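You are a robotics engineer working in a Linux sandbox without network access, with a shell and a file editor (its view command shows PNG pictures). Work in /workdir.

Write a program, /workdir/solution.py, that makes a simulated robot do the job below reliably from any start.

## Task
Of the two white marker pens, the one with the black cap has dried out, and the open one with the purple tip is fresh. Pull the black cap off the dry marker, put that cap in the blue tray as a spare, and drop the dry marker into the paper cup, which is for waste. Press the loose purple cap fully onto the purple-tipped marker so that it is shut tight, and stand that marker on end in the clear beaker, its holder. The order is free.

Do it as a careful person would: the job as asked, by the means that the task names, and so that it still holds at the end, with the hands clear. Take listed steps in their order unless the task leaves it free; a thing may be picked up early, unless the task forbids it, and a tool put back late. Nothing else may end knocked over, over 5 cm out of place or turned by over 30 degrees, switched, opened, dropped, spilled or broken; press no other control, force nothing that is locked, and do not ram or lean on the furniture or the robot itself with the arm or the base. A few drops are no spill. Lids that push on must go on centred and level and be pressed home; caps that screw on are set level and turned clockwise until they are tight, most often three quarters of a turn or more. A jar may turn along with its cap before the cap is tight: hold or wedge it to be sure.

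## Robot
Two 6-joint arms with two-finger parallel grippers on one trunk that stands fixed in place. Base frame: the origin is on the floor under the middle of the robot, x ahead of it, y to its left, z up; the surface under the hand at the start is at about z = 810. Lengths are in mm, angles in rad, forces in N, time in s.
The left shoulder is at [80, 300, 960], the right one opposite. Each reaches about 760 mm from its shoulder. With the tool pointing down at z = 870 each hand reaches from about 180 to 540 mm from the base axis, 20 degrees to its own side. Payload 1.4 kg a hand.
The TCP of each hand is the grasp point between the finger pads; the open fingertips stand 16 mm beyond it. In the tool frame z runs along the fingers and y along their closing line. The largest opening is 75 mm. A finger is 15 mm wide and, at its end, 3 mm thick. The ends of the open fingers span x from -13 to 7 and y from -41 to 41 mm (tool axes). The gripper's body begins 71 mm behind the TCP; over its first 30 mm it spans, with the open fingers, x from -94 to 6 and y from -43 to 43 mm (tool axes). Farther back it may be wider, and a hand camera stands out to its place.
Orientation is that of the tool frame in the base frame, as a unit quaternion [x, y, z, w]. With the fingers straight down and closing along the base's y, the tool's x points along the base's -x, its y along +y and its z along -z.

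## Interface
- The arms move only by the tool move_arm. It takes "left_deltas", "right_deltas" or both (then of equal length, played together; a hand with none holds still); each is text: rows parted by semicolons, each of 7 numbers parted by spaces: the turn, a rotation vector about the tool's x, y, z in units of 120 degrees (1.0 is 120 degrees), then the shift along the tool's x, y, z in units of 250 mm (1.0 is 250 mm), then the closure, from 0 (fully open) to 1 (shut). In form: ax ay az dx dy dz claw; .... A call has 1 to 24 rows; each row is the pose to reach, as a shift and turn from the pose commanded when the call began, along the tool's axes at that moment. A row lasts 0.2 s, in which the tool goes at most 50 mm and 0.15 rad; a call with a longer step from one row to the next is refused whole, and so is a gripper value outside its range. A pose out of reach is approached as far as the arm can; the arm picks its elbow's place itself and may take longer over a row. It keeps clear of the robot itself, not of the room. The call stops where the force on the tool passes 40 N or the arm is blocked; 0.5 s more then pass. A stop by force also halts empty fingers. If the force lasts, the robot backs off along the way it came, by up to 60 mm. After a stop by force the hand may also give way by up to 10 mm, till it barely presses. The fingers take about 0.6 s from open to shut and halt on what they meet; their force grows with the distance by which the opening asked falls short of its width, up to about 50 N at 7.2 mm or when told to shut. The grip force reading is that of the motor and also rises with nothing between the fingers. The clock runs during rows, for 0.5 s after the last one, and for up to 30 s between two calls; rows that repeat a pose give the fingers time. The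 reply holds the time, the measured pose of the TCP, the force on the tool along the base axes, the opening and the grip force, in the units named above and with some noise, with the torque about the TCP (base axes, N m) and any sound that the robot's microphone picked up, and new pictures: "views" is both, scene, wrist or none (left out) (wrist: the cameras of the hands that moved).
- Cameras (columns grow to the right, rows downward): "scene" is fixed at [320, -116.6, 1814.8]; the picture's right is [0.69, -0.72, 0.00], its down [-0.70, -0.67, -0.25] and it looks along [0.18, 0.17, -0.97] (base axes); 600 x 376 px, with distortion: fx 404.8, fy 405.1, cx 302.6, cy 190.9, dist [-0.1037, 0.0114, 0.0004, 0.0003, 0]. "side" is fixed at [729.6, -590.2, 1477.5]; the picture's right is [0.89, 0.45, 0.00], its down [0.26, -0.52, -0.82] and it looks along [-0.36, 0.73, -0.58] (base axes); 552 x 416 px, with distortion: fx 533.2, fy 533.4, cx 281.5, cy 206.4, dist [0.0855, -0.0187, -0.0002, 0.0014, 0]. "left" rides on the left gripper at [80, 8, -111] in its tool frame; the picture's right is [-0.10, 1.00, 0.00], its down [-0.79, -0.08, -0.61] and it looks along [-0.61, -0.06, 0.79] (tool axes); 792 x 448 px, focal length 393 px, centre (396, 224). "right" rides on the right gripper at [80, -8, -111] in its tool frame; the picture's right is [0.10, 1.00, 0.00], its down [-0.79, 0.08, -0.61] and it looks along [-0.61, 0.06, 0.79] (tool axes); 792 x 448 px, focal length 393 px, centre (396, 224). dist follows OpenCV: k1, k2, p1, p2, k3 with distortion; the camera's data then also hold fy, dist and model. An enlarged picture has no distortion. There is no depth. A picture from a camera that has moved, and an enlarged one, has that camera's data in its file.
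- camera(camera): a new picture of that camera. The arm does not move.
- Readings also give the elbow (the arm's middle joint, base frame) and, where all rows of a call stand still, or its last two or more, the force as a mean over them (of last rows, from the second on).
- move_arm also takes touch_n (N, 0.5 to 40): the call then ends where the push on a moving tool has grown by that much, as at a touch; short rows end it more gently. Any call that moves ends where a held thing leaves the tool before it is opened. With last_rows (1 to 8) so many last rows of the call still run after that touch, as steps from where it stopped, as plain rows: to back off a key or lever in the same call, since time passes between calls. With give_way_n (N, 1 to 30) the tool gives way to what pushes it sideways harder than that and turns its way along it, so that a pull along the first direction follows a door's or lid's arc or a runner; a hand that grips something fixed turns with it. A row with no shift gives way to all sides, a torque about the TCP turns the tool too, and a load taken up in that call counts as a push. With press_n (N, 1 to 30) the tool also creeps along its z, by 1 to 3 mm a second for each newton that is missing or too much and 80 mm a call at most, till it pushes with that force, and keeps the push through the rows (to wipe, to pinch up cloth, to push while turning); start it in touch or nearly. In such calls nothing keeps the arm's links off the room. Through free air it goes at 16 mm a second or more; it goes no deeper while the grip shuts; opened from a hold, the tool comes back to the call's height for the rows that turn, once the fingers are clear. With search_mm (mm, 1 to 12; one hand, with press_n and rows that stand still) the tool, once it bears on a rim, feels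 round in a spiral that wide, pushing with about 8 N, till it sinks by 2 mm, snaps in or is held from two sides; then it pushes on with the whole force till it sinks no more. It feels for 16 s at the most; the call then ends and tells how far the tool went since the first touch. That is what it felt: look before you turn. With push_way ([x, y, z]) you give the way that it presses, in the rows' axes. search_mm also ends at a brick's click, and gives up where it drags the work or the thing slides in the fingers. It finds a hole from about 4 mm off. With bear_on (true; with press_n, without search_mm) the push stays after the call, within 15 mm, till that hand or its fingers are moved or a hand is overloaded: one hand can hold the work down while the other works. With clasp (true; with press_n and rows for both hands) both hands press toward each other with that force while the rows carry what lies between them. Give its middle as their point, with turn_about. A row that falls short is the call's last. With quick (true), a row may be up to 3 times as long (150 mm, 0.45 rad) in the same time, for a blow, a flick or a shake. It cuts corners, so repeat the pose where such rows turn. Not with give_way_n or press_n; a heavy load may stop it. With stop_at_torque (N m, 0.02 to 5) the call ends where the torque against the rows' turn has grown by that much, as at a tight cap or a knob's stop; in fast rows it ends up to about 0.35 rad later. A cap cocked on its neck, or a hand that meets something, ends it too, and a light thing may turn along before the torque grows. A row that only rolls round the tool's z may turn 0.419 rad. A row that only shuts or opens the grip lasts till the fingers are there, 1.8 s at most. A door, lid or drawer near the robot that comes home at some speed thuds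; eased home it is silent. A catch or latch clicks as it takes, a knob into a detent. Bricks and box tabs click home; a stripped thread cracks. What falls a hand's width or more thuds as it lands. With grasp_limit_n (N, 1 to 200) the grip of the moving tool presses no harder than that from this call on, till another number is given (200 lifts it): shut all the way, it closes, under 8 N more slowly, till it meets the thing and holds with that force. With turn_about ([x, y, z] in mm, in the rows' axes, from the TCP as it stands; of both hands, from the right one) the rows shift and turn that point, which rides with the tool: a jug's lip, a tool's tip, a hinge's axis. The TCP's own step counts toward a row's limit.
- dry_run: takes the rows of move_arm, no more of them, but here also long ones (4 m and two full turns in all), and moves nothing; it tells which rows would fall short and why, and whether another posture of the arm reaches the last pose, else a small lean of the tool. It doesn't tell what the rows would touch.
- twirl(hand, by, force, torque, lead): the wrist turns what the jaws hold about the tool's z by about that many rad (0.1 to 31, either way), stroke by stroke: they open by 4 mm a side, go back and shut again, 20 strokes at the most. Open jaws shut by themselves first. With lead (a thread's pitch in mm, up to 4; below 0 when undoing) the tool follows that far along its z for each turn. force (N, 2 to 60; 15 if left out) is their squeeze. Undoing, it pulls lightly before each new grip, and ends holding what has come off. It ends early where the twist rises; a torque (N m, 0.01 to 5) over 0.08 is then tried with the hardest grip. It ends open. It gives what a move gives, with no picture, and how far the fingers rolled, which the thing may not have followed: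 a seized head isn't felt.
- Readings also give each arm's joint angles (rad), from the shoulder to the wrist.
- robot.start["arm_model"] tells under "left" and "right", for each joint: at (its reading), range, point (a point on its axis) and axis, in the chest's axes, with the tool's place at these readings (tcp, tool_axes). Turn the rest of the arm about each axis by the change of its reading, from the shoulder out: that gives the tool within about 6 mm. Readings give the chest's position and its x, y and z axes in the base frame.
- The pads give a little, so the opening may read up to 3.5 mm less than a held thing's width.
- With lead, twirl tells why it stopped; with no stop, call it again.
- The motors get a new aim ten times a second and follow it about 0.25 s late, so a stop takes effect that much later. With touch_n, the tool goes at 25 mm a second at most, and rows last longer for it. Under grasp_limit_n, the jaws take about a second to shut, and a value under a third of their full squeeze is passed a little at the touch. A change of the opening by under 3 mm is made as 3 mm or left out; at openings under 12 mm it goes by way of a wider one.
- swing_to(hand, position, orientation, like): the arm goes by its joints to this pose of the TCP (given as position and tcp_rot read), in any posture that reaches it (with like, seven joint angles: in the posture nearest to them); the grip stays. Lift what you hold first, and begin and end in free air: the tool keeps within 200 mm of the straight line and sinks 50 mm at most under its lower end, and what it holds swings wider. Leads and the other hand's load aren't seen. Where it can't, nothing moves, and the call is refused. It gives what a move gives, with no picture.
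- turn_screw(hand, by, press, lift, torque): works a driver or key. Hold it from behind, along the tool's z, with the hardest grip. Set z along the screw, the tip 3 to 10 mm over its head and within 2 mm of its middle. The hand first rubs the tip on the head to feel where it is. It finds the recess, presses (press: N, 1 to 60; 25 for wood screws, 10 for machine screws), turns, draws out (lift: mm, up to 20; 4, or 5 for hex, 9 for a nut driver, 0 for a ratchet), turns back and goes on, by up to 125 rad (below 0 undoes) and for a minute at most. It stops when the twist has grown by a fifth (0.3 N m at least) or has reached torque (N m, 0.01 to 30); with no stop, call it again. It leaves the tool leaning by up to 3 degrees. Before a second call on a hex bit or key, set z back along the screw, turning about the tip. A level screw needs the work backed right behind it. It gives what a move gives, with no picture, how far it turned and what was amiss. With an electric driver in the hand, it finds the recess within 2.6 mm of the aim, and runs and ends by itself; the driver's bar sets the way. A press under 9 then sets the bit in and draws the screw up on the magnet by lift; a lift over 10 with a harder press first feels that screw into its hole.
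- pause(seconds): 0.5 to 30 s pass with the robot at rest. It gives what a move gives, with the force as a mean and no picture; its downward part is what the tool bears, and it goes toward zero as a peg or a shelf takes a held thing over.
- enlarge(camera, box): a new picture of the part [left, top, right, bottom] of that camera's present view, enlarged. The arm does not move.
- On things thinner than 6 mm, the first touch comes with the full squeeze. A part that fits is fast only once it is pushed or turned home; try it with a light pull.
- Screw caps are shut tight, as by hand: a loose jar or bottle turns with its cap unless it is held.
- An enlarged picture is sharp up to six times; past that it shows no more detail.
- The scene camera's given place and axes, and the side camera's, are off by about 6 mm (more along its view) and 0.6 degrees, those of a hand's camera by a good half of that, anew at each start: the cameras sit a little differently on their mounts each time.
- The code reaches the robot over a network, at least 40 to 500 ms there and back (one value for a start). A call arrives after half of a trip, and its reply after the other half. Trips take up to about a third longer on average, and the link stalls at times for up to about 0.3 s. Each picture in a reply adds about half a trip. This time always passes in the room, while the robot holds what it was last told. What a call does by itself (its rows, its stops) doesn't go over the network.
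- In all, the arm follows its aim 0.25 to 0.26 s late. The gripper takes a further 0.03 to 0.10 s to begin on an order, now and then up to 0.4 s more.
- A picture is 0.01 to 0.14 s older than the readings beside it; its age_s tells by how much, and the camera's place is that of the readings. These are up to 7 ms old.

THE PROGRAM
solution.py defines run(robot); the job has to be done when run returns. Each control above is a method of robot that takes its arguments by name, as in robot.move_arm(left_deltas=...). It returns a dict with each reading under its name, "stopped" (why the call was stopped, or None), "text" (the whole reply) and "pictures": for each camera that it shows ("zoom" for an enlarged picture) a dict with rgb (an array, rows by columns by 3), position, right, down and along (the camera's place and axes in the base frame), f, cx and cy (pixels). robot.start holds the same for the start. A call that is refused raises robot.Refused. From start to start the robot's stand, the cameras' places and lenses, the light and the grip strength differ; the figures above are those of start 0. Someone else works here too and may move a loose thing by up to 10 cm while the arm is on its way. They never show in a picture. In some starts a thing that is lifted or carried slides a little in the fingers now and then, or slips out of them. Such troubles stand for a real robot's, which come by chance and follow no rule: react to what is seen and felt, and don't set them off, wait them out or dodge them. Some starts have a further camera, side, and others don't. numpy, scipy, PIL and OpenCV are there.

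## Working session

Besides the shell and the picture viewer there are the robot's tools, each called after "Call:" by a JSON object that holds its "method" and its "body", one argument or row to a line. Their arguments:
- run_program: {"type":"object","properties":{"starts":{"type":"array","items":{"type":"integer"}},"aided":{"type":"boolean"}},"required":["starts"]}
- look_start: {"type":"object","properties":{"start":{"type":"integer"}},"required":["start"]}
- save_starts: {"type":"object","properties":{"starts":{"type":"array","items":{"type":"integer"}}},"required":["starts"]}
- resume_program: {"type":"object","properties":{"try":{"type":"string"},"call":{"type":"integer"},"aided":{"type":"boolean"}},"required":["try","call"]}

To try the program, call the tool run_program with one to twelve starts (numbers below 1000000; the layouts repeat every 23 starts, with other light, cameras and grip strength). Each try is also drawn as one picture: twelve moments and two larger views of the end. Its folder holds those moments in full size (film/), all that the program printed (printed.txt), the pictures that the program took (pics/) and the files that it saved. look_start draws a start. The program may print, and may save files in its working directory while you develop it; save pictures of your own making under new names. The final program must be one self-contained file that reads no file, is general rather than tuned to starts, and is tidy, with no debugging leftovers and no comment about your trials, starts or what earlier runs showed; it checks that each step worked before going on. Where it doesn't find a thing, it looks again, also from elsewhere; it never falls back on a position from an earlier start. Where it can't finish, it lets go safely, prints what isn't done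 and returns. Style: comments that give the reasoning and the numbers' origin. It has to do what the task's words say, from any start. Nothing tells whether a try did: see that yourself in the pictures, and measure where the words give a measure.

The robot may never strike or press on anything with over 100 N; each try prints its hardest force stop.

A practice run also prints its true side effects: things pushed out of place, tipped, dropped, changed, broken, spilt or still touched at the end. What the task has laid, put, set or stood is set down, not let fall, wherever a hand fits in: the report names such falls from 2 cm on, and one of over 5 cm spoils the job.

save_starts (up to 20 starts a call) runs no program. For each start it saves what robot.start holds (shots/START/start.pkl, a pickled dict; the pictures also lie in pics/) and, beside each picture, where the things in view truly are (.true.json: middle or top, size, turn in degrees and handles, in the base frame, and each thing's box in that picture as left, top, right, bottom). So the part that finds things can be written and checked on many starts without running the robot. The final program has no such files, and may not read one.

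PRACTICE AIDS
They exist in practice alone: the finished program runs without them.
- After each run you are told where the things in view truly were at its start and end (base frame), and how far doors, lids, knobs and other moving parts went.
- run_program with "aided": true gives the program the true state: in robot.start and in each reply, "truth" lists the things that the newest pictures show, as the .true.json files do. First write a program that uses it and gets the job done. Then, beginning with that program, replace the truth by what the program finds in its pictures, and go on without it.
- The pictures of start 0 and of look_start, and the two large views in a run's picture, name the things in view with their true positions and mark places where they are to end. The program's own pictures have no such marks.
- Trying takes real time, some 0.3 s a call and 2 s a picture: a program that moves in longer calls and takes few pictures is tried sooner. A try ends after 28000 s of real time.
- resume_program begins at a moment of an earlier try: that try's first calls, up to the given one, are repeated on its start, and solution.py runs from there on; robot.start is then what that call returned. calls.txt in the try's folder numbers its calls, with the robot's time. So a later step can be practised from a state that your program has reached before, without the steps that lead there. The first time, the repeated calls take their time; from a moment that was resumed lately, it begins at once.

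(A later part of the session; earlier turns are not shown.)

```bash
cd /workdir && cat src/c_survey.py src/d_world.py
```

```text
# ---------------------------------------------------------------- finding things from above

class Plan:
    """A picture redrawn as a map of one level plane; rows run along x, columns along y."""

    # All of the desk that the arms can reach.
    LOW, HIGH = (230.0, -620.0), (800.0, 700.0)

    def __init__(self, pic, height, cell=2.0, low=LOW, high=HIGH):
        self.low, self.cell, self.height = np.array(low), cell, height
        x, y = np.meshgrid(np.arange(low[0], high[0], cell), np.arange(low[1], high[1], cell), indexing='ij')
        self.places = np.stack([x, y, np.full_like(x, height)], -1)
        self.rgb = sample(pic['rgb'].astype(np.float32), project(pic, self.places))
        self.seen = in_picture(pic, self.places)
        self.maps = colour_maps(self.rgb)

    def mean_over(self, image, axis, along, across):
        """At each place, the image's mean over a rectangle given in mm along and across an axis."""
        steps = np.arange(-96, 96.1, self.cell)
        x, y = np.meshgrid(steps, steps, indexing='ij')
        a, b = x * axis[0] + y * axis[1], y * axis[0] - x * axis[1]
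        kernel = (np.clip(np.minimum(a - along[0], along[1] - a) / self.cell + 0.5, 0, 1)
                  * np.clip(np.minimum(b - across[0], across[1] - b) / self.cell + 0.5, 0, 1))
        return cv2.filter2D(image, -1, (kernel / kernel.sum()).astype(np.float32))

    def peaks(self, score, least, spacing, count):
        """Indices of the highest scores, at least spacing apart."""
        score = np.where(self.seen, score, -np.inf)
        found = []
        while len(found) < count and score.max() > least:
            k = np.unravel_index(score.argmax(), score.shape)
            found.append(k)
            score[np.linalg.norm(self.places - self.places[k], axis=-1) < spacing] = -np.inf
        return found


def marker_candidates(pic):
    """Likely shoulders of lying markers by colour: a bar brighter than both flanks with a coloured end."""
    plan = Plan(pic, DESK + RADIUS)
    white, purple = plan.maps['white'], plan.maps['purple']
    angles = np.arange(0, 2 * np.pi, deg(7.5))
    scores = {'purple': [], 'black': []}
    for angle in angles:
        axis = heading(angle)
        bar = np.inf
        for half in ((-86, -46), (-44, -4)):
            flanks = [plan.mean_over(white, axis, half, side) for side in ((-19, -12), (12, 19))]
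            bar = np.minimum(bar, plan.mean_over(white, axis, half, (-5, 5)) - np.maximum(*flanks))
        neck = ((2, 15), (-4, 4))
        beside = np.minimum(*[plan.mean_over(white, axis, (2, 15), side) for side in ((-21, -14), (14, 21))])
        tint = plan.mean_over(purple, axis, *neck)
        dark = beside - plan.mean_over(white, axis, *neck) - 3 * tint
        for colour, end in (('purple', tint / 0.25), ('black', dark / 0.9)):
            scores[colour].append(np.sqrt(np.clip(bar / 0.2, 0, 1.5) * np.clip(end, 0, 1.2)))
    found = {}
    for colour, stack in scores.items():
        stack = np.array(stack)
        found[colour] = [Rod(plan.places[k], heading(angles[stack[:, k[0], k[1]].argmax()]))
                         for k in plan.peaks(stack.max(0), 0.3, 30, 3)]
    return found


def spot_candidates(pic, colour):
    """Middles of small purple or black patches that could be a loose cap, the likeliest first."""
    plan = Plan(pic, DESK + 15)
    if colour == 'purple':
        strength = plan.maps['purple'] / 0.3
    else:
        # Darker than the surroundings by what is left when dark things up to 36 mm wide are closed over.
        bright = np.log(plan.rgb.max(-1) + 30)
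        strength = (cv2.morphologyEx(bright, cv2.MORPH_CLOSE, disc(9)) - bright) / 0.9 - 4 * plan.maps['purple']
    labels, count = ndimage.label((strength > 0.55) & plan.seen)
    spots = []
    for k, box in enumerate(ndimage.find_objects(labels), 1):
        mask = labels[box] == k
        places = plan.places[box][mask]
        area = mask.sum() * plan.cell ** 2
        # A cap covers from 250 mm2 (end on) to 800 mm2 (side on), more when it touches a marker's tip.
        if 150 < area < 1500 and np.ptp(places, axis=0).max() < 85:
            spots.append((strength[box][mask].mean() * min(area, 400), places.mean(0)))
    return [place for _, place in sorted(spots, key=lambda spot: -spot[0])]


def disc(radius):
    return cv2.getStructuringElement(cv2.MORPH_ELLIPSE, (2 * radius + 1, 2 * radius + 1))


def ring_score(plan, radius):
    """At each place, the share of a circle round it on which there is an edge that runs along it."""
    smooth = cv2.GaussianBlur(plan.maps['white'], (0, 0), 0.7)
    gx, gy = (cv2.Scharr(smooth, -1, *order) / 32 / plan.cell for order in ((0, 1), (1, 0)))
    weight = 1 / (gx * gx + gy * gy + 0.006 ** 2)          # faint edges count as much as strong ones
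    steps = np.arange(-64, 64.1, plan.cell)
    x, y = np.meshgrid(steps, steps, indexing='ij')
    r = np.hypot(x, y) + 1e-6
    band = np.exp(-0.5 * ((r - radius) / 2.2) ** 2)
    band /= band.sum()
    # Doubled angles make the two flanks of a thin line agree and cancel out texture.
    return (cv2.filter2D((gx * gx - gy * gy) * weight, -1, (band * (x * x - y * y) / r ** 2).astype(np.float32))
            + cv2.filter2D(2 * gx * gy * weight, -1, (band * 2 * x * y / r ** 2).astype(np.float32)))


def vessel_candidates(pic, radius, height):
    plan = Plan(pic, DESK + height)
    return [plan.places[k] for k in plan.peaks(ring_score(plan, radius - 1), 0.2, 30, 5)]


def fit_rim(pic, guess, radius):
    """Middle of the ring nearest to guess, how clear it is, and how much warmer in hue it is inside than outside."""
    plan = Plan(pic, guess[2], 1.0, guess[:2] - 85, guess[:2] + 85)
    score = np.where(np.linalg.norm(plan.places - guess, axis=-1) < 14, ring_score(plan, radius - 1), -1)
    k = np.unravel_index(score.argmax(), score.shape)
    r = np.linalg.norm(plan.places - plan.places[k], axis=-1)
    warmth = np.log((plan.rgb[..., 0] + 10) / (plan.rgb[..., 2] + 10))
    return plan.places[k], score[k], np.median(warmth[r < radius - 8]) - np.median(warmth[(r > radius + 12) & (r < radius + 25)])


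def is_blue(rgb):
    r, g, b = np.moveaxis(rgb, -1, 0)
    return (b - r > 0.45 * b) & (b - g > 0.22 * b) & (b > 25)


def find_tray(pic):
    """The largest strongly blue patch; its footprint is what looks blue at both the rim's and the desk's height."""
    blue = True
    for height in (DESK + 5, DESK + TRAY_HEIGHT):
        plan = Plan(pic, height, 3.0)
        blue = blue & is_blue(plan.rgb) & plan.seen
    labels, _ = ndimage.label(cv2.morphologyEx(blue.astype(np.uint8), cv2.MORPH_OPEN, disc(2)))
    sizes = np.bincount(labels.ravel(), minlength=2)[1:] * plan.cell ** 2
    if sizes.max() < 12000:                       # a quarter of the tray
        return None
    places = plan.places[labels == sizes.argmax() + 1][:, :2].astype(np.float32)
    centre, size, turn = cv2.minAreaRect(places)
    axes = np.array([heading(deg(turn)), heading(deg(turn + 90))])
    return Tray(np.array([*centre, plan.height]), axes, np.array(size) / 2 + 3)


# ---------------------------------------------------------------- what stands on the desk

class Vessel(namedtuple('Vessel', 'centre radius foot')):
    """An upright round container: the middle and radius of its rim, and the radius of its foot."""

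    def distance(self, points, hollow=False):
        over = points[:, 2] - self.centre[2]
        wall = np.interp(points[:, 2], [DESK, self.centre[2]], [self.foot, self.radius])
        aside = np.linalg.norm(points[:, :2] - self.centre[:2], axis=1)
        aside = np.maximum(aside - self.radius - 1, wall - 3 - aside if hollow else 0)
        return np.hypot(np.maximum(aside, 0), np.maximum(over, 0))

    def contains(self, point):
        return bool(np.linalg.norm((point - self.centre)[:2]) < self.radius)

    def marks(self):
        return self.centre + self.radius * np.array([heading(angle) for angle in np.arange(12) * np.pi / 6])

    def shifted(self, shift):
        return self._replace(centre=self.centre + shift)


class Tray(namedtuple('Tray', 'centre axes half')):
    """An open box: the middle of its rim, the directions of its sides (rows) and their half lengths."""

    def distance(self, points, hollow=False):
        beyond = np.abs((points - self.centre) @ self.axes.T) - self.half
        aside = np.linalg.norm(np.maximum(beyond, 0), axis=1)
        if hollow:
            aside = np.maximum(aside, -beyond.max(1) - 6)
        return np.hypot(aside, np.maximum(points[:, 2] - self.centre[2], 0))

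    def contains(self, point):
        return bool((np.abs(self.axes @ (point - self.centre)) < self.half).all())

    def marks(self):
        return self.centre + np.array(list(itertools.product((-1, 0, 1), repeat=2))) * self.half @ self.axes

    def shifted(self, shift):
        return self._replace(centre=self.centre + shift)


class Item(namedtuple('Item', 'rod colour barrel capped')):
    """A marker (barrel is true), with or without its cap, or a loose cap."""

    @property
    def name(self):
        return self.colour + (' marker' if self.barrel else ' cap')

    @property
    def span(self):
        return (-BARREL if self.barrel else 0.0), (CAP if self.capped else NIB)

    @property
    def shape(self):
        return marker_shape(self.colour, self.capped) if self.barrel else cap_shape(self.colour)

    @property
    def centre(self):
        return self.rod.at(sum(self.span) / 2)

    @property
    def standing(self):
        return abs(self.rod.axis[2]) > 0.7

    @property
    def by_cap(self):
        """Of a held thing: whether the fingers are on its cap."""
        return self.capped and self.rod.point @ self.rod.axis < 0

    def balls(self):
        """Centres and radii of balls that fill the thing."""
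        start, stop = self.span[0] + RADIUS, self.span[1] - RADIUS
        centres = self.rod.at(np.linspace(start, stop, int((stop - start) / 9) + 2))
        return centres, np.full(len(centres), RADIUS)

    def distance(self, points, hollow=False):
        s = np.clip((points - self.rod.point) @ self.rod.axis, self.span[0] + 6, self.span[1] - 6)
        return np.linalg.norm(points - self.rod.at(s), axis=1) - RADIUS

    def marks(self):
        return self.balls()[0]

    def lowest(self):
        return self.rod.at(np.array(self.span))[:, 2].min() - RADIUS * math.hypot(*self.rod.axis[:2])

    def placed(self, rod):
        return self._replace(rod=rod)

    def shifted(self, shift):
        return self.placed(self.rod.shifted(shift))


class World:
    """What is known to stand on the desk, by name."""

    def __init__(self):
        self.things = {}
        self.bounds = None                        # least and greatest x and y at which things have been seen

    def extend(self):
        marks = np.vstack([thing.marks()[:, :2] for thing in self.things.values()] + [self.bounds] * (self.bounds is not None))
        self.bounds = np.array([marks.min(0), marks.max(0)])

    def surroundings(self, points):
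        """Distances to what is not part of the job.

        The beam that carries the arms reaches about 150 mm ahead and up to z = 900. The desk is only
        known to be free where the job's things are: behind them rises the console, and to either side
        stands other gear, up to 110 mm high.
        """
        x, y, z = points.T
        gaps = [np.hypot(np.maximum(x - 150, 0), np.maximum(z - 900, 0))]
        if self.bounds is not None:
            (front, right), (back, left) = self.bounds
            beyond = np.maximum([front + 15 - x, np.minimum(y - right, left - y) + 15, z - DESK - 110], 0)
            gaps += [back + 45 - x, np.linalg.norm(beyond, axis=0)]
        return gaps

    def clearance(self, balls, skip=(), hollow=None, desk=True):
        centres, radii = balls
        gaps = self.surroundings(centres) + [centres[:, 2] - DESK] * desk
        gaps += [thing.distance(centres, name == hollow) for name, thing in self.things.items() if name not in skip]
        return float((np.min(gaps, 0) - radii).min())


def joined(*sets):
    return np.vstack([centres for centres, _ in sets]), np.concatenate([radii for _, radii in sets])


def separation(one, other):
    """Least distance between two sets of balls."""
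    return float((cdist(one[0], other[0]) - one[1][:, None] - other[1]).min())
```

```bash
cd /workdir && cat src/e_arm.py src/f_body.py
```

```text
# ---------------------------------------------------------------- the arms

class Chain:
    """Closed-form kinematics of one arm, with the link sizes of its arm_model.

    Joints: base yaw, shoulder, elbow and wrist pitch in one upright plane, wrist yaw, roll.
    """

    def __init__(self, model, chest):
        base, shoulder, _, elbow, pitch, yaw, roll = np.array(model['point']) + chest
        axes = np.array(model['tool_axes'])
        tool = frame(axes[2], axes[0])
        centre = roll + tool[:, 2] * ((yaw - roll) @ tool[:, 2])      # where yaw and roll axes cross
        self.foot = np.array([base[0], base[1], shoulder[2]])
        self.offset = np.linalg.norm(shoulder - self.foot)
        self.upper, self.fore = np.linalg.norm(elbow - shoulder), np.linalg.norm(pitch - elbow)
        self.kink = angle_between(elbow - shoulder, pitch - elbow) - model['at'][3]
        self.link = np.linalg.norm(centre - pitch)
        self.tool = tool.T @ (np.array(model['tcp']) + chest - centre)
        limits = np.array(model['range'])[[0, 1, 3, 4, 5, 6]]
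        limits[0] = -1.7, 1.7
        limits[2, 0] = 0.1 - self.kink            # stay on the bent side of the stretched elbow
        limits[4] -= np.pi / 2
        self.low, self.high = limits.T

    def joints(self, T):
        """Joint angles for a pose, None if it is out of reach; the ranges are not checked."""
        x, z = T[:3, 0], T[:3, 2]
        w = T[:3, 3] - T[:3, :3] @ self.tool - self.foot
        base = math.atan2(w[1], w[0])
        c, s = math.cos(base), math.sin(base)
        pitch = math.atan2(z[0] * c + z[1] * s, z[2]) % (2 * math.pi)
        yaw = math.asin(max(-1.0, min(1.0, z[1] * c - z[0] * s)))
        r = math.hypot(w[0], w[1]) - self.offset - self.link * math.sin(pitch)
        h = w[2] - self.link * math.cos(pitch)
        cosine = (r * r + h * h - self.upper ** 2 - self.fore ** 2) / (2 * self.upper * self.fore)
        if abs(cosine) >= 1.06:                   # a few mm beyond still count as stretched: the model is no more exact
            return None
        cosine = max(-1.0, min(1.0, cosine))
        bend = math.acos(cosine)
        shoulder = math.atan2(r, h) - math.atan2(self.fore * math.sin(bend), self.upper + self.fore * cosine)
        n = np.array([math.cos(pitch) * c, math.cos(pitch) * s, -math.sin(pitch)])
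        roll = math.atan2(-T[:3, 1] @ n, x @ n)
        return np.array([base, shoulder, bend - self.kink, pitch - shoulder - bend + self.kink, yaw, roll])

    def margin(self, T):
        """How far the joint that is nearest to an end of its range is from it."""
        return self.slack(self.joints(T))

    def slack(self, q):
        return -1.0 if q is None else min((q - self.low).min(), (self.high - q).min())

    def tool_at(self, q):
        return self.links(q)[0]

    def links(self, q):
        """The tool's pose, and a point on each joint's axis with that axis."""
        out, side = heading(q[0]), heading(q[0] + math.pi / 2)

        def tilted(angle):
            return math.sin(angle) * out + math.cos(angle) * UP

        pitch = q[1] + q[2] + q[3]
        shoulder = self.foot + self.offset * out
        elbow = shoulder + self.upper * tilted(q[1])
        wrist = elbow + self.fore * tilted(q[1] + q[2] + self.kink)
        centre = wrist + self.link * tilted(pitch)
        n = tilted(pitch + math.pi / 2)
        z = math.cos(q[4]) * tilted(pitch) + math.sin(q[4]) * side
        m = math.cos(q[4]) * side - math.sin(q[4]) * tilted(pitch)
        c, s = math.cos(q[5]), math.sin(q[5])
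        R = np.column_stack([c * n + s * m, c * m - s * n, z])
        return (pose(R, centre + R @ self.tool), np.array([self.foot, shoulder, elbow, wrist, centre, centre]),
                np.array([UP, side, side, side, -n, z]))

    def jacobian(self, q, point):
        _, origins, axes = self.links(q)
        return np.vstack([np.cross(axes, point - origins).T, axes.T])


def finger_points(gap):
    """Points on both fingers (tool frame): wedges that widen from the tip, as pictures of the hand show."""
    points = []
    for z, left, thick in ((16, -6, 3), (8, -14, 4), (0, -22, 5), (-10, -31, 7), (-20, -41, 10),
                           (-30, -50, 15), (-40, -66, 21), (-50, -99, 28), (-62, -99, 28)):
        for x in np.linspace(left, 7, int((7 - left) / 12) + 2):
            for y in (gap / 2 + thick, gap / 2 + 1)[:1 + (thick > 6)]:
                points += [(x, y, z), (x, -y, z)]
    return np.array(points)


def housing_balls(camera_y):
    """Balls (x, y, z, radius; tool frame) that cover the gripper's body, the wrist and the camera."""
    balls = [(x, y, -78, 13) for x in np.linspace(-85, -3, 6) for y in np.linspace(-33, 33, 5)]
    balls += [(-82, 0, -96, 20), (-44, 0, -105, 33), (-44, 0, -135, 33), (-44, 0, -172, 45)]
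    balls += [(x, camera_y, -121, 8) for x in range(-10, 75, 12)] + [(88, camera_y, -119, 18)]
    return np.array(balls, float)


class Arm:
    """One arm: its readings, the pose last commanded, what it holds, and its basic moves."""

    OPEN = 75.0
    # Joint stiffness in N mm/rad, from how the force reading grows with the lag behind the command.
    STIFFNESS = np.array([80.0, 80.0, 80.0, 10.0, 10.0, 10.0]) * 1000

    def __init__(self, name, start):
        self.name = name
        self.side = 1.0 if name == 'left' else -1.0
        self.chain = Chain(start['arm_model'][name], np.array(start['chest position']))
        self.housing = housing_balls(8 * self.side)
        self.read(start)
        self.command = self.pose.copy()
        self.opening = self.OPEN                  # asked for; 0 is a full squeeze
        self.held = None                          # an Item in the tool frame
        self.camera = start['pictures'][name]
        self.camera_at = inverse(self.pose)       # with the camera's data, this gives its mount
        self.fingers = {}

    def read(self, reply):
        if self.name + '_position' in reply:
            self.pose = pose(Rotation.from_quat(reply[self.name + '_tcp_rot']).as_matrix(), reply[self.name + '_position'])
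            self.gap = reply[self.name + '_finger_gap']
            self.readings = reply[self.name + '_joint angles']

    def angles(self, T):
        q = self.chain.joints(T)
        if q is None:
            raise Setback(f'the {self.name} arm is overstretched')
        return q

    def rows(self, poses):
        back = inverse(self.command)
        lines = []
        for T in poses:
            step = back @ T
            row = np.r_[rotvec(step[:3, :3]) / deg(120), step[:3, 3] / 250, 1 - self.opening / self.OPEN]
            lines.append(' '.join(f'{v:.6f}' for v in row))
        return ';'.join(lines)

    def finger_points(self, gap=None):
        gap = round(self.gap if gap is None else gap)
        if gap not in self.fingers:
            self.fingers[gap] = finger_points(gap)
        return self.fingers[gap]

    def balls(self, T, gap=None):
        """Centres and radii of balls that cover the fingers (these come first), the hand and the arm."""
        fingers = self.finger_points(gap)
        centres = apply(T, np.vstack([fingers, self.housing[:, :3]]))
        radii = np.r_[np.zeros(len(fingers)), self.housing[:, 3]]
        q = self.chain.joints(T)
        if q is not None:
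            shoulder, elbow, wrist = self.chain.links(q)[1][1:4]
            centres = np.vstack([centres, np.linspace(wrist, elbow, 6), np.linspace(elbow, shoulder, 6)[1:3]])
            radii = np.r_[radii, np.full(8, 45.0)]
        return centres, radii

    def carried(self, T=None):
        """The held thing in the base frame."""
        return self.held.placed(self.held.rod.moved(self.pose if T is None else T))

    def believe(self, rod):
        """Take the held thing to lie at rod (base frame)."""
        self.held = self.held.placed(rod.moved(inverse(self.pose)))

    def eye(self, T=None):
        """The hand camera's data with the hand at T."""
        M = (self.pose if T is None else T) @ self.camera_at
        turned = {key: M[:3, :3] @ self.camera[key] for key in ('right', 'down', 'along')}
        return {**self.camera, **turned, 'position': apply(M, self.camera['position'])}

    def strained(self, q, point, force):
        """The joint aims under which the soft joints, staying at q, push with force at point."""
        return q + self.chain.jacobian(q, point)[:3].T @ force / self.STIFFNESS


# ---------------------------------------------------------------- moving and looking

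class Body:
    """The robot's controls in terms of poses, with routes that keep clear of the world."""

    ROOM = 25.0                                   # kept while travelling: camera error plus the arm's lag

    def __init__(self, robot, world):
        self.robot, self.world = robot, world
        self.left, self.right = self.arms = Arm('left', robot.start), Arm('right', robot.start)
        self.cameras = robot.start['pictures']
        self.overhead = self.cameras['scene']
        self.random = np.random.default_rng(0)
        self.heard = ''                           # the latest sound

    def other(self, arm):
        return self.right if arm is self.left else self.left

    def call(self, control, **arguments):
        try:
            reply = getattr(self.robot, control)(**arguments)
        except self.robot.Refused as refusal:
            raise Setback(f'{control} was refused: {refusal}') from refusal
        for arm in self.arms:
            arm.read(reply)
        self.heard = next((line for line in reply['text'].split('\n') if line.startswith('heard')), self.heard)
        return reply

    def resync(self, arm):
        """Rows count from the commanded pose, which a halt leaves uncertain; swing_to sets it outright."""
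        arm.command = arm.pose.copy()
        with contextlib.suppress(Setback):
            self.call('swing_to', hand=arm.name, position=arm.pose[:3, 3].tolist(), like=arm.readings,
                      orientation=Rotation.from_matrix(arm.pose[:3, :3]).as_quat().tolist())

    def recalibrate(self, shift):
        """Move the overhead camera, and all that it has located, into agreement with the arm at work."""
        shift = shift * [1, 1, 0]
        self.overhead = {**self.overhead, 'position': self.overhead['position'] + shift}
        self.world.things = {name: thing.shifted(shift) for name, thing in self.world.things.items()}

    def camera_data(self, camera):
        if camera in ('left', 'right'):
            return getattr(self, camera).eye()
        return self.overhead if camera == 'scene' else self.cameras[camera]

    def picture(self, camera):
        pic = self.call('camera', camera=camera)['pictures'][camera]
        return {**pic, 'position': self.overhead['position']} if camera == 'scene' else pic

    def enlarged(self, camera, centre, size):
        """An enlarged picture that holds a square of the given size round a place."""
        data = self.camera_data(camera)
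        if not in_picture(data, centre):
            raise Setback(f'the {camera} camera does not see the place')
        height, width = data['rgb'].shape[:2]
        right, down, _ = frame(centre - data['position'], data['right']).T
        u = project(data, [centre + (a * right + b * down) * size / 2 for a in (-1, 1) for b in (-1, 1)])
        half = max(np.ptp(u[:, 0]) / width, np.ptp(u[:, 1]) / height, 1 / 6) * np.array([width, height]) / 2
        low, high = np.maximum(u.mean(0) - half, 0), np.minimum(u.mean(0) + half, [width, height])
        pic = self.call('enlarge', camera=camera, box=[int(v) for v in (*low, *high)])['pictures']['zoom']
        return {**pic, 'position': data['position']} if camera == 'scene' else pic

    def close_up(self, camera, centre, size):
        return View(self.enlarged(camera, centre, size), centre, size)

    def blockers(self):
        return joined(*(arm.balls(arm.pose) for arm in self.arms))

    def play(self, paths):
        """Lead one arm or both through equally long lists of poses."""
        for first in range(0, len(next(iter(paths.values()))), 24):
            parts = {arm: path[first:first + 24] for arm, path in paths.items()}
            reply = self.call('move_arm', **{arm.name + '_deltas': arm.rows(part) for arm, part in parts.items()})
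            for arm, part in parts.items():
                arm.command = part[-1]
            if reply['stopped'] or 'out of reach' in reply['text']:
                for arm in parts:
                    self.resync(arm)
                if reply['stopped'] or any(apart(arm.pose, part[-1])[0] > 20 for arm, part in parts.items()):
                    self.check_grips()
                    raise Halted(f"a move ended early: {reply['stopped'] or 'out of reach'}")

    def glide(self, goals, step=25.0, rest=0):
        """Move the commands of one arm or both in straight lines, by step at most in each row."""
        sizes = [apart(arm.command, goal) for arm, goal in goals.items()]
        count = int(max(max(distance / step, 250 * angle / step) for distance, angle in sizes)) + 1
        self.play({arm: [between(arm.command, goal, min((k + 1) / count, 1)) for k in range(count + rest)]
                   for arm, goal in goals.items()})

    def shift(self, arm, shift, step=25.0):
        self.glide({arm: shifted(arm.command, shift)}, step)

    def corrected(self, arm, goal, gain=1.0):
        """The command changed by the way from the measured pose to goal, so that it keeps its lead."""
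        turn = rot(gain * rotvec(goal[:3, :3] @ arm.pose[:3, :3].T))
        return pose(turn @ arm.command[:3, :3], arm.command[:3, 3] + gain * (goal[:3, 3] - arm.pose[:3, 3]))

    def settle(self, goals, tolerance=1.5):
        """Take up sag and friction until the readings show the goals; only for hands that touch nothing."""
        for _ in range(6):
            off = {arm: self.corrected(arm, goal, 0.7) for arm, goal in goals.items()
                   if np.hypot(*np.multiply(apart(arm.pose, goal), (1, 50))) > tolerance}
            if not off:
                return
            if any(apart(command, goals[arm])[0] > 30 for arm, command in off.items()):
                raise Setback('a hand is held back by something')
            self.glide(off, rest=1)

    def reach(self, goals, step=15.0, tolerance=1.5):
        """A short straight move to where the readings show the goals."""
        self.glide({arm: self.corrected(arm, goal) for arm, goal in goals.items()}, step)
        self.settle(goals, tolerance)

    def lower(self, arm, distance):
        """Go down by up to distance, till the hand stops following; the push is then about 3 N."""
        floor, stalled = arm.pose[2, 3] - distance, 0
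        for _ in range(int(distance / 3) + 4):
            before = arm.pose[2, 3]
            if before < floor + 1 or stalled == 2:
                break
            self.glide({arm: shifted(arm.command, -3 * UP)}, rest=1)
            # Friction can hold the joints back for one step, but hardly for two.
            stalled = stalled + 1 if before - arm.pose[2, 3] < 1.5 else 0

    def grip(self, arm, opening):
        arm.opening = opening
        self.play({arm: [arm.command] * 3})

    def check_grips(self):
        """Notice things that have slipped out: the fingers read 16 to 18 mm on a barrel or cap."""
        lost = [arm for arm in self.arms if arm.held and arm.gap < 11]
        names = ' and the '.join(arm.held.name for arm in lost)
        for arm in lost:
            arm.held = None
        if lost:
            raise Setback(f'the {names} slipped out of the fingers')

    def solid(self, arm, T=None, held=None):
        """Balls that cover an arm and what it holds."""
        T, held = arm.pose if T is None else T, held or arm.held
        if held:
            return joined(arm.balls(T, 2 * RADIUS), held.placed(held.rod.moved(T)).balls())
        return arm.balls(T, max(arm.gap, arm.opening))

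    def route(self, arm, goal):
        """Poses that lead to goal by straight stretches in joint space, round whatever is in the way."""
        chain, partner = arm.chain, self.solid(self.other(arm))
        start, end = arm.angles(arm.command), arm.angles(goal)

        def room(T):
            balls = self.solid(arm, T)
            return min(self.world.clearance(balls), separation(balls, partner))

        def length(a, b):
            # Rows stay well under their limits of 50 mm and 0.15 rad.
            distance, angle = apart(chain.tool_at(a), chain.tool_at(b))
            return max(distance / 28, angle / 0.09, np.abs(a - b).max() / 0.06)

        def stretch(a, b):
            return [chain.tool_at(q) for q in np.linspace(a, b, int(length(a, b)) + 2)[1:]]

        # Near its ends a route need not be roomier than they are.
        ends = [(T, room(T) - 2) for T in (arm.command, goal)]

        def free(T):
            return room(T) >= min(self.ROOM, *(least + 0.15 * apart(T, near)[0] for near, least in ends))

        tries = [[start, end]]
        for spread in np.linspace(0.05, 0.5, 400):
            shares = np.sort(self.random.uniform(0, 1, self.random.integers(1, 3)))
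            vias = [start + t * (end - start) + self.random.normal(0, spread, 6) - [0, spread / 2, 0, 0, 0, 0] for t in shares]
            if all(chain.slack(q) > 0.05 for q in vias):
                tries.append([start, *vias, end])
        for corners in sorted(tries, key=lambda c: sum(np.abs(a - b).sum() for a, b in zip(c, c[1:]))):
            if all(free(chain.tool_at(q)) for q in corners[1:-1]):
                stretches = [stretch(a, b) for a, b in zip(corners, corners[1:])]
                if all(free(T) for poses in stretches for T in poses):
                    return [T for poses in stretches for T in poses + poses[-1:]]
        raise Setback(f'no free way for the {arm.name} arm')

    def travel(self, arm, goal, tolerance=3.0):
        self.play({arm: self.route(arm, goal)})
        self.settle({arm: goal}, tolerance)
        self.check_grips()
```

```bash
cd /workdir && cat src/g_plan.py src/h_couple.py
```

```text
# ---------------------------------------------------------------- choosing poses

HOVER = 50.0                      # height over a grasp from which the hand camera sees the thing well
FINGERTIP = np.array([0.0, 0.0, 16.0])


class Grasp(namedtuple('Grasp', 'arm turn lean spot opening')):
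    """A way to take a thing off the desk.

    turn gives the camera's side: its heading for a standing cap, otherwise its angle from the
    thing's axis. spot is the place along the axis that the fingertips go to.
    """

    def pose(self, item):
        target = item.rod.at(self.spot)
        if item.standing:
            R = leaning(heading(self.turn), self.lean)
            return pose(R, target - R @ FINGERTIP)
        R = leaning(rot(self.turn * UP) @ item.rod.axis, self.lean)
        lowest = (self.arm.finger_points(self.opening) @ R[2]).min()
        return pose(R, np.r_[(target - R @ FINGERTIP)[:2], DESK + 1 - lowest])

    def held(self, item):
        """The thing in the tool frame once the fingers have centred it."""
        return item.placed(item.rod.moved(inverse(self.pose(item))))

    def room(self, world, item, ignore=()):
        T, skip = self.pose(item), [item.name, *ignore]
        centres, radii = self.arm.balls(T, self.opening)
        tips = np.linalg.norm(centres - T[:3, 3], axis=1) < 45
        # Neighbours are located relative to the thing itself, so the fingertips may pass them closely.
        return min(world.clearance((centres[tips], radii[tips]), skip, desk=False) + 8,
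                   world.clearance((centres[~tips], radii[~tips]), skip),
                   world.clearance(self.arm.balls(shifted(T, HOVER * UP), self.opening), skip))


def fit_to_join(held):
    """A cap is only of use with its mouth on the side of the hand's camera, which has to watch the neck go in."""
    return held.barrel or held.rod.axis[0] < -0.2 and held.rod.axis[2] < 0.2


def plan_grasps(body, item, arms, spots, suits=lambda held: True, ignore=(), least=9):
    """The feasible grasps, best first: much room round the hand and in the joints, and a moderate lean."""
    if item.standing:
        styles = itertools.product(np.arange(0, 2 * np.pi, deg(15)), np.radians([20, 30, 40]), [CAP / 2])
    else:
        styles = itertools.product((0, np.pi), np.radians([-30, -20, -10, 0, 10, 20, 30, 38, 45]), spots)
    found = []
    for (turn, lean, spot), arm, opening in itertools.product(styles, arms, (42, 32)):
        grasp = Grasp(arm, turn, lean, spot, opening)
        T = grasp.pose(item)
        slack = min(arm.chain.margin(T), arm.chain.margin(shifted(T, HOVER * UP)))
        if slack < 0.1 or not suits(grasp.held(item)):
            continue
        room = grasp.room(body.world, item, ignore)
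        if room > least:
            ease = abs(lean - deg(30)) if item.standing else abs(lean)
            found.append((min(room, 30) / 20 + min(slack, 0.35) / 0.35 - ease + opening / 40, grasp))
    return [grasp for _, grasp in sorted(found, key=lambda f: -f[0])]


def far_end(held):
    """A held marker as a Rod whose point is the end that lies farther from the hand, its axis pointing there."""
    start, stop = held.span
    if np.linalg.norm(held.rod.at(stop)) > np.linalg.norm(held.rod.at(start)):
        return Rod(held.rod.at(stop), held.rod.axis)
    return held.rod.reversed(start)


def plan_insertion(body, arm, held, name, near=None):
    """Hand poses that lower a marker end first into the cup or the beaker, or None if there are none.

    The wrist cannot point down from high up, so the marker comes in at a slant and is raised
    upright on the way. With near, only paths that begin about there are wanted.
    """
    vessel, foot = body.world.things[name], far_end(held)
    floor = DESK + FLOORS[name]
    towards = flat(arm.chain.foot - vessel.centre)
    # In the beaker the marker has to stand and be set down; the cup is only for waste.
    slants, fall = ((0, 6), 12) if name == 'beaker' else ((0, 8, 15), 40)
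    heights = np.linspace(vessel.centre[2] + 25, floor + 8, 12)
    best, best_score = None, -np.inf
    for swing, roll, first, last in itertools.product((0, -0.6, 0.6), np.arange(12) * np.pi / 6, (0, 15, 30, 45, 60), slants):
        side = rot(swing * UP) @ towards
        path = []
        for k, height in enumerate(heights):
            slant = deg(last + (first - last) * (1 - k / (len(heights) - 1)) ** 1.5)
            down = -UP * math.cos(slant) - side * math.sin(slant)
            aside = min(max(vessel.centre[2] - height, 0) * math.tan(slant) / 2, 10)
            goal = Rod(np.r_[vessel.centre[:2], height] - aside * side, down)
            path.append(hand_for(foot, goal, rot(roll * down) @ np.cross(UP, side)))
            if arm.chain.margin(path[-1]) < 0.08 or (k == 0 and near is not None and apart(path[0], near)[1] > 0.45):
                break
        else:
            slack = min(map(arm.chain.margin, path))
            score = min(slack, 0.25) / 0.25 - first / 100 - last / 10
            if score + 1.5 < best_score:
                continue
            rooms = [min(body.world.clearance(arm.balls(T, 32), hollow=name),
                         body.world.clearance(held.placed(held.rod.moved(T)).balls(), hollow=name, desk=False)) for T in path]
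            count = next((k for k, room in enumerate(rooms) if room < 9), len(path))
            if count and heights[count - 1] - floor - 8 <= fall:
                score += min(*rooms[:count], 22) / 15 - (heights[count - 1] - heights[-1]) / 15
                if score > best_score:
                    best, best_score = path[:count], score
    return best


def plan_laying(body, arm, held, places, floor, hollow=None):
    """The hand pose that lays a held thing down at one of the places (the first are best), or None."""
    best, best_score = None, -np.inf
    for turn, lean in itertools.product(np.arange(12) * np.pi / 6, np.radians([-38, -25, -12, 0, 12, 22, 30, 40])):
        R = leaning(heading(turn), lean)
        item = held.placed(held.rod.moved(pose(R, np.zeros(3))))
        sunk = min(item.lowest(), (arm.finger_points(32) @ R[2]).min())
        # How far its middle drops once it is let go; a cap may also be stood on its mouth.
        stands = not item.barrel and item.rod.axis[2] > 0.985
        drop = item.centre[2] - sunk - (CAP / 2 if stands else RADIUS)
        if drop > 16:
            continue
        for rank, place in enumerate(places):
            T = pose(R, np.r_[(place - item.centre)[:2], floor - sunk])
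            slack = min(arm.chain.margin(T), arm.chain.margin(shifted(T, 95 * UP if hollow else HOVER * UP)))
            if slack > 0.08:
                centres, radii = arm.balls(T, 32)
                far = np.linalg.norm(centres - T[:3, 3], axis=1) > 60
                room = min(body.world.clearance(joined((centres, radii), item.shifted(T[:3, 3]).balls()), hollow=hollow, desk=False),
                           body.world.clearance((centres[far], radii[far]), hollow=hollow) + 10)
                score = min(room, 40) / 20 + min(slack, 0.25) / 0.25 - drop / 8 - rank / 10
                if room > 18 and score > best_score:
                    best, best_score = T, score
    return best


# ---------------------------------------------------------------- a marker in one hand, its cap in the other

FORCE = 30.0                      # push fits take up to about 25 N; a call stops at 40 N
FLEX = 0.7                        # mm per N by which the two arms together give way without their readings showing it


def plan_meeting(body, pen_arm, pen, cap_arm, cap, middle, sense):
    """Poses, by arm, that hold marker and cap on one line, to push (sense 1) or to pull (-1); None if there are none.

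    Wanted are room in the joints even under load, room for the hands to spring back, a free sight
    from above, and a camera on the cap's hand that sees the joint from a second direction.
    """
    above = body.overhead['position']
    lying = [thing.balls()[0] for thing in body.world.things.values() if isinstance(thing, Item)]
    found = []

    def options(arm, held, line, outward, watch):
        e1, e2, _ = frame(line.axis, UP).T
        for roll in np.arange(18) * np.pi / 9 + body.random.uniform(0, np.pi / 9):
            T = hand_for(held.rod, line, math.cos(roll) * e1 + math.sin(roll) * e2)
            q = arm.chain.joints(T)
            if arm.chain.slack(q) < 0.15:
                continue
            strained = arm.strained(q, line.point, -sense * FORCE * outward)
            away = arm.chain.joints(shifted(T, 55 * outward))
            slack = min(map(arm.chain.slack, (q, strained, away)))
            if slack > 0.08:
                balls = arm.balls(T, 2 * RADIUS)
                swept = [body.solid(arm, arm.chain.tool_at(k), held) for k in [q, away] + [strained] * (sense < 0)]
                room = body.world.clearance(joined(*swept))
                if room > 22:
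                    yield T, balls, min(slack, 0.3) / 0.3, min(room, 45) / 45, hidden_by(watch, above, balls, 10).mean()

    for _ in range(150):
        point = middle + body.random.uniform([-25, -80, 60], [50, 80, 190])
        axis = rot(body.random.uniform([-0.35, 0, -0.7], [0.35, 0, 0.7])) @ [0, -pen_arm.side, 0]
        line = Rod(point, axis)
        watch = line.at(np.array([-45, -30, -15, 0, 8]))
        if not in_picture(body.overhead, watch, 25).all():
            continue
        # Another marker in the background would add false edges.
        backdrop = any(hidden_by(centres, above, (watch, np.full(len(watch), 20.0)), 0).any() for centres in lying)
        pens = list(options(pen_arm, pen, line, -axis, watch))
        for one, other in itertools.product(pens, options(cap_arm, cap, line, axis, watch) if pens else []):
            score = min(one[2], other[2]) + min(one[3], other[3]) - abs(axis[2]) / 2 - (point[2] - DESK) / 200
            if sense > 0:
                sights = [np.cross(axis, eye - point) for eye in (above, cap_arm.eye(other[0])['position'])]
                score += 2 * min(math.sin(angle_between(*sights)), 0.9) - 4 * (one[4] + other[4]) - backdrop
            found.append((score, one[:2], other[:2]))
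    for _, (pen_pose, pen_balls), (cap_pose, cap_balls) in sorted(found, key=lambda f: -f[0])[:400]:
        if separation(pen_balls, cap_balls) > 20:
            return {pen_arm: pen_pose, cap_arm: cap_pose}
    return None


class Coupling:
    """Two hands that hold a marker and its cap on one line."""

    def __init__(self, body, pen_arm, cap_arm):
        self.body, self.pen, self.cap = body, pen_arm, cap_arm
        self.errors = {}                          # by camera: where it shows the cap, less where that is thought to be
        self.mark_rest()

    def mark_rest(self):
        """Note the poses, and the commands' lead over them, while the hands bear no load."""
        self.line, self.rest, self.closing = self.cap.carried().rod, self.cap.pose.copy(), self.pen.pose[:3, 1].copy()
        self.lead = {arm: arm.angles(arm.command) - arm.angles(arm.pose) for arm in (self.pen, self.cap)}

    def misfit(self):
        """The gap from shoulder to mouth, and how far the neck's end is off the cap's axis."""
        pen, cap = self.pen.carried().rod, self.cap.carried().rod
        aside = pen.at(NECK) - cap.point
        return (cap.point - pen.point) @ cap.axis, aside - (aside @ cap.axis) * cap.axis

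    def gap(self):
        return self.misfit()[0]

    def measure(self):
        """Find from two cameras how the marker lies relative to the cap.

        Each camera sees both from the same wrong place, so its own error drops out of the difference.
        """
        pen, cap = self.pen.carried().rod, self.cap.carried().rod
        colour, gap = self.cap.held.colour, self.gap()
        front = [Part('white', -40, 0, RADIUS, (), (1,)), Part(colour, 0, NECK - 1, NECK_RADIUS, (), (-1,))]
        rows, shifts, normals, turns, leans = [], [], [], [], []
        for camera in (self.cap.name, 'scene'):
            known, own = camera in self.errors, camera == self.cap.name
            error = self.errors.get(camera, np.zeros(3))
            centres, radii = self.pen.balls(self.pen.pose) if own else self.body.blockers()
            view = self.body.close_up(camera, (pen.at(-35) + cap.at(CAP)) / 2 + error, gap + (110 if known else 135))
            doubt = Doubt(10 if known else 24, None, 4 if own else 1, 0.02, 0.11)
            # The pads hold the cap square to the closing line, which is the turn that the hand's camera would see.
            in_hand = Doubt(4 if known else 14, None, 3, 0.03, 0)
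            seen_cap = fit_rod(view, cap_shape(colour), cap.shifted(error), in_hand if own else doubt, (centres + error, radii))
            error = seen_cap.rod.point - cap.point
            seen_pen = fit_rod(view, front, pen.shifted(error), doubt, (centres + error, radii))
            if min(seen_cap.quality, seen_pen.quality) < 0.35:
                self.errors = {}
                raise Setback(f'the {camera} camera does not show marker and cap clearly')
            self.errors[camera] = error
            sight = unit(seen_cap.rod.point - view.eye)
            normal = unit(np.cross(sight, cap.axis))
            for direction in (normal, 0.5 * np.cross(normal, sight)):       # ends are seen less exactly than sides
                rows.append(direction)
                shifts.append(direction @ (seen_pen.rod.at(NECK) - seen_cap.rod.point))
            normals.append(normal)
            turns.append(normal @ (seen_pen.rod.axis - seen_cap.rod.axis))
            leans.append(normal @ (seen_cap.rod.axis - cap.axis))
        offset = np.linalg.lstsq(rows, shifts, rcond=None)[0]
        turn, lean = np.linalg.lstsq(normals, np.transpose([turns, leans]), rcond=0.2)[0].T
        in_hand = self.errors[self.cap.name]
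        cap = Rod(cap.point + in_hand, unit(cap.axis + lean))
        self.errors = {camera: error - in_hand for camera, error in self.errors.items()}
        axis = unit(cap.axis + turn)
        self.cap.believe(cap)
        self.pen.believe(Rod(cap.point + offset - NECK * axis, axis))

    def pen_pose(self, gap, aside=0.0, tilt=0.0):
        """The pose of the marker's hand that leaves a gap, the neck's end off to one side and the axis tilted."""
        axis = unit(self.line.axis + tilt)
        return hand_for(self.pen.held.rod, Rod(self.line.at(NECK - gap) + aside - NECK * axis, axis), self.closing)

    def drive(self, gap, push, aside=0.0, tilt=0.0, sideways=0.0):
        """Aim at such a pose while the marker presses on the cap with push along the line, plus sideways.

        The joints are springs. Aiming them past their places by torque over stiffness makes equal
        and opposite forces without bending the hands out of line. Returns the gap as read.
        """
        force = push * self.line.axis + sideways
        self.body.glide({arm: arm.chain.tool_at(arm.strained(arm.angles(T), self.line.point, sign * force) + self.lead[arm])
                         for arm, T, sign in ((self.pen, self.pen_pose(gap, aside, tilt), 1), (self.cap, self.rest, -1))},
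                        step=12.0, rest=1)
        self.body.check_grips()
        return self.gap()

    def hold_at(self, gap, aside=0.0, tilt=0.0):
        self.mark_rest()
        self.body.reach({self.pen: self.pen_pose(gap, aside, tilt)}, step=8.0, tolerance=0.9)
        self.body.check_grips()
        self.measure()

    def enter(self, turn):
        """Try to get the neck into the cap, from one side; tells whether it went in.

        The fit is far closer than the arms can aim. So the neck comes in tilted by 8 degrees, which lets
        its leading edge dip into the mouth; slid sideways, that edge meets the wall where the two are centred.
        """
        e1, e2, _ = frame(self.line.axis, UP).T
        leading = math.cos(turn) * e1 + math.sin(turn) * e2
        aside, tilt = -1.8 * leading, -0.14 * leading
        # The felt tip must pass the mouth first, so get on the line while it is still outside.
        for gap in (NIB + 8, NECK + 5):
            for _ in range(3):
                if self.gap() > gap - 4:
                    self.hold_at(gap, aside * (gap < NIB), tilt)
                if np.linalg.norm(self.misfit()[1] - aside * (gap < NIB)) < 2.0:
                    break
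        self.mark_rest()
        self.body.reach({self.pen: self.pen_pose(NECK + 2, aside, tilt)}, step=8.0, tolerance=0.9)
        self.mark_rest()
        self.drive(NECK - 0.5, 0, aside, tilt)
        self.drive(NECK - 1.5, 2, aside, tilt)
        for slide in (1.5, 3.0):
            gap = self.drive(NECK - 3, 2.5, 0.0, tilt, slide * leading)
        for share in (0.6, 0.3, 0.0):
            gap = self.drive(max(gap - 1, 7), 3, 0.0, share * tilt, 3 * share * leading)
        gap = self.drive(max(gap - 1, 0), 4)
        if gap < 5:
            return True
        self.withdraw(NIB + 8)
        self.measure()
        return False

    def withdraw(self, gap):
        """Draw the tip out of the cap in short steps, along the line."""
        for between_gap in np.linspace(max(self.gap(), NECK), gap, 3):
            self.drive(between_gap, 0)

    def part(self):
        """Get the two clear of each other, however far the neck is in; tells whether they are."""
        if self.gap() < NECK - 4:
            return self.pull()
        self.withdraw(max(self.gap(), NIB + 25))
        return True

    def press(self, most=FORCE + 4):
        """Press ever harder, till one step past the snap of the cap going home; returns the force reached."""
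        self.body.heard, gap, reached = '', min(self.gap(), 3), 0
        with contextlib.suppress(Halted):         # friction adds to the force reading, which may then end the call
            for push in (8, 13, 18, 22, 25, 28, 31, 34):
                snapped = 'snap' in self.body.heard
                if push <= most:
                    gap, reached = self.drive(gap - 0.5 * FLEX * (push - reached), push), push
                if snapped:
                    break
            self.drive(gap + 0.5 * FLEX * reached, reached / 2)
        self.drive(0, 0)
        return reached

    def holds(self):
        """Whether the two stay together under 3 N of pull: less than the weakest fit takes, but a loose cap slides off."""
        before = self.gap()
        for _ in range(2):
            gap = self.drive(self.gap(), -3)
        together = gap - before < 3 * FLEX + 7
        self.drive(before if together else gap, 0)
        return together

    def pull(self):
        """Pull ever harder until the two part, since the hands then spring back by as much as they were loaded."""
        start = gap = self.gap()
        with contextlib.suppress(Halted):
            for pull in np.arange(3, FORCE + 5, 2.0):
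                gap = self.drive(min(gap, start + FLEX * pull), -pull)
                if gap - start > FLEX * pull + NECK:
                    break
        if self.gap() - start < FLEX * pull + NECK:
            self.drive(start + FLEX * pull / 2, -pull / 2)
            self.drive(start, 0)
            return False
        if self.gap() < NIB + 25:
            self.withdraw(NIB + 25)
        return True
```

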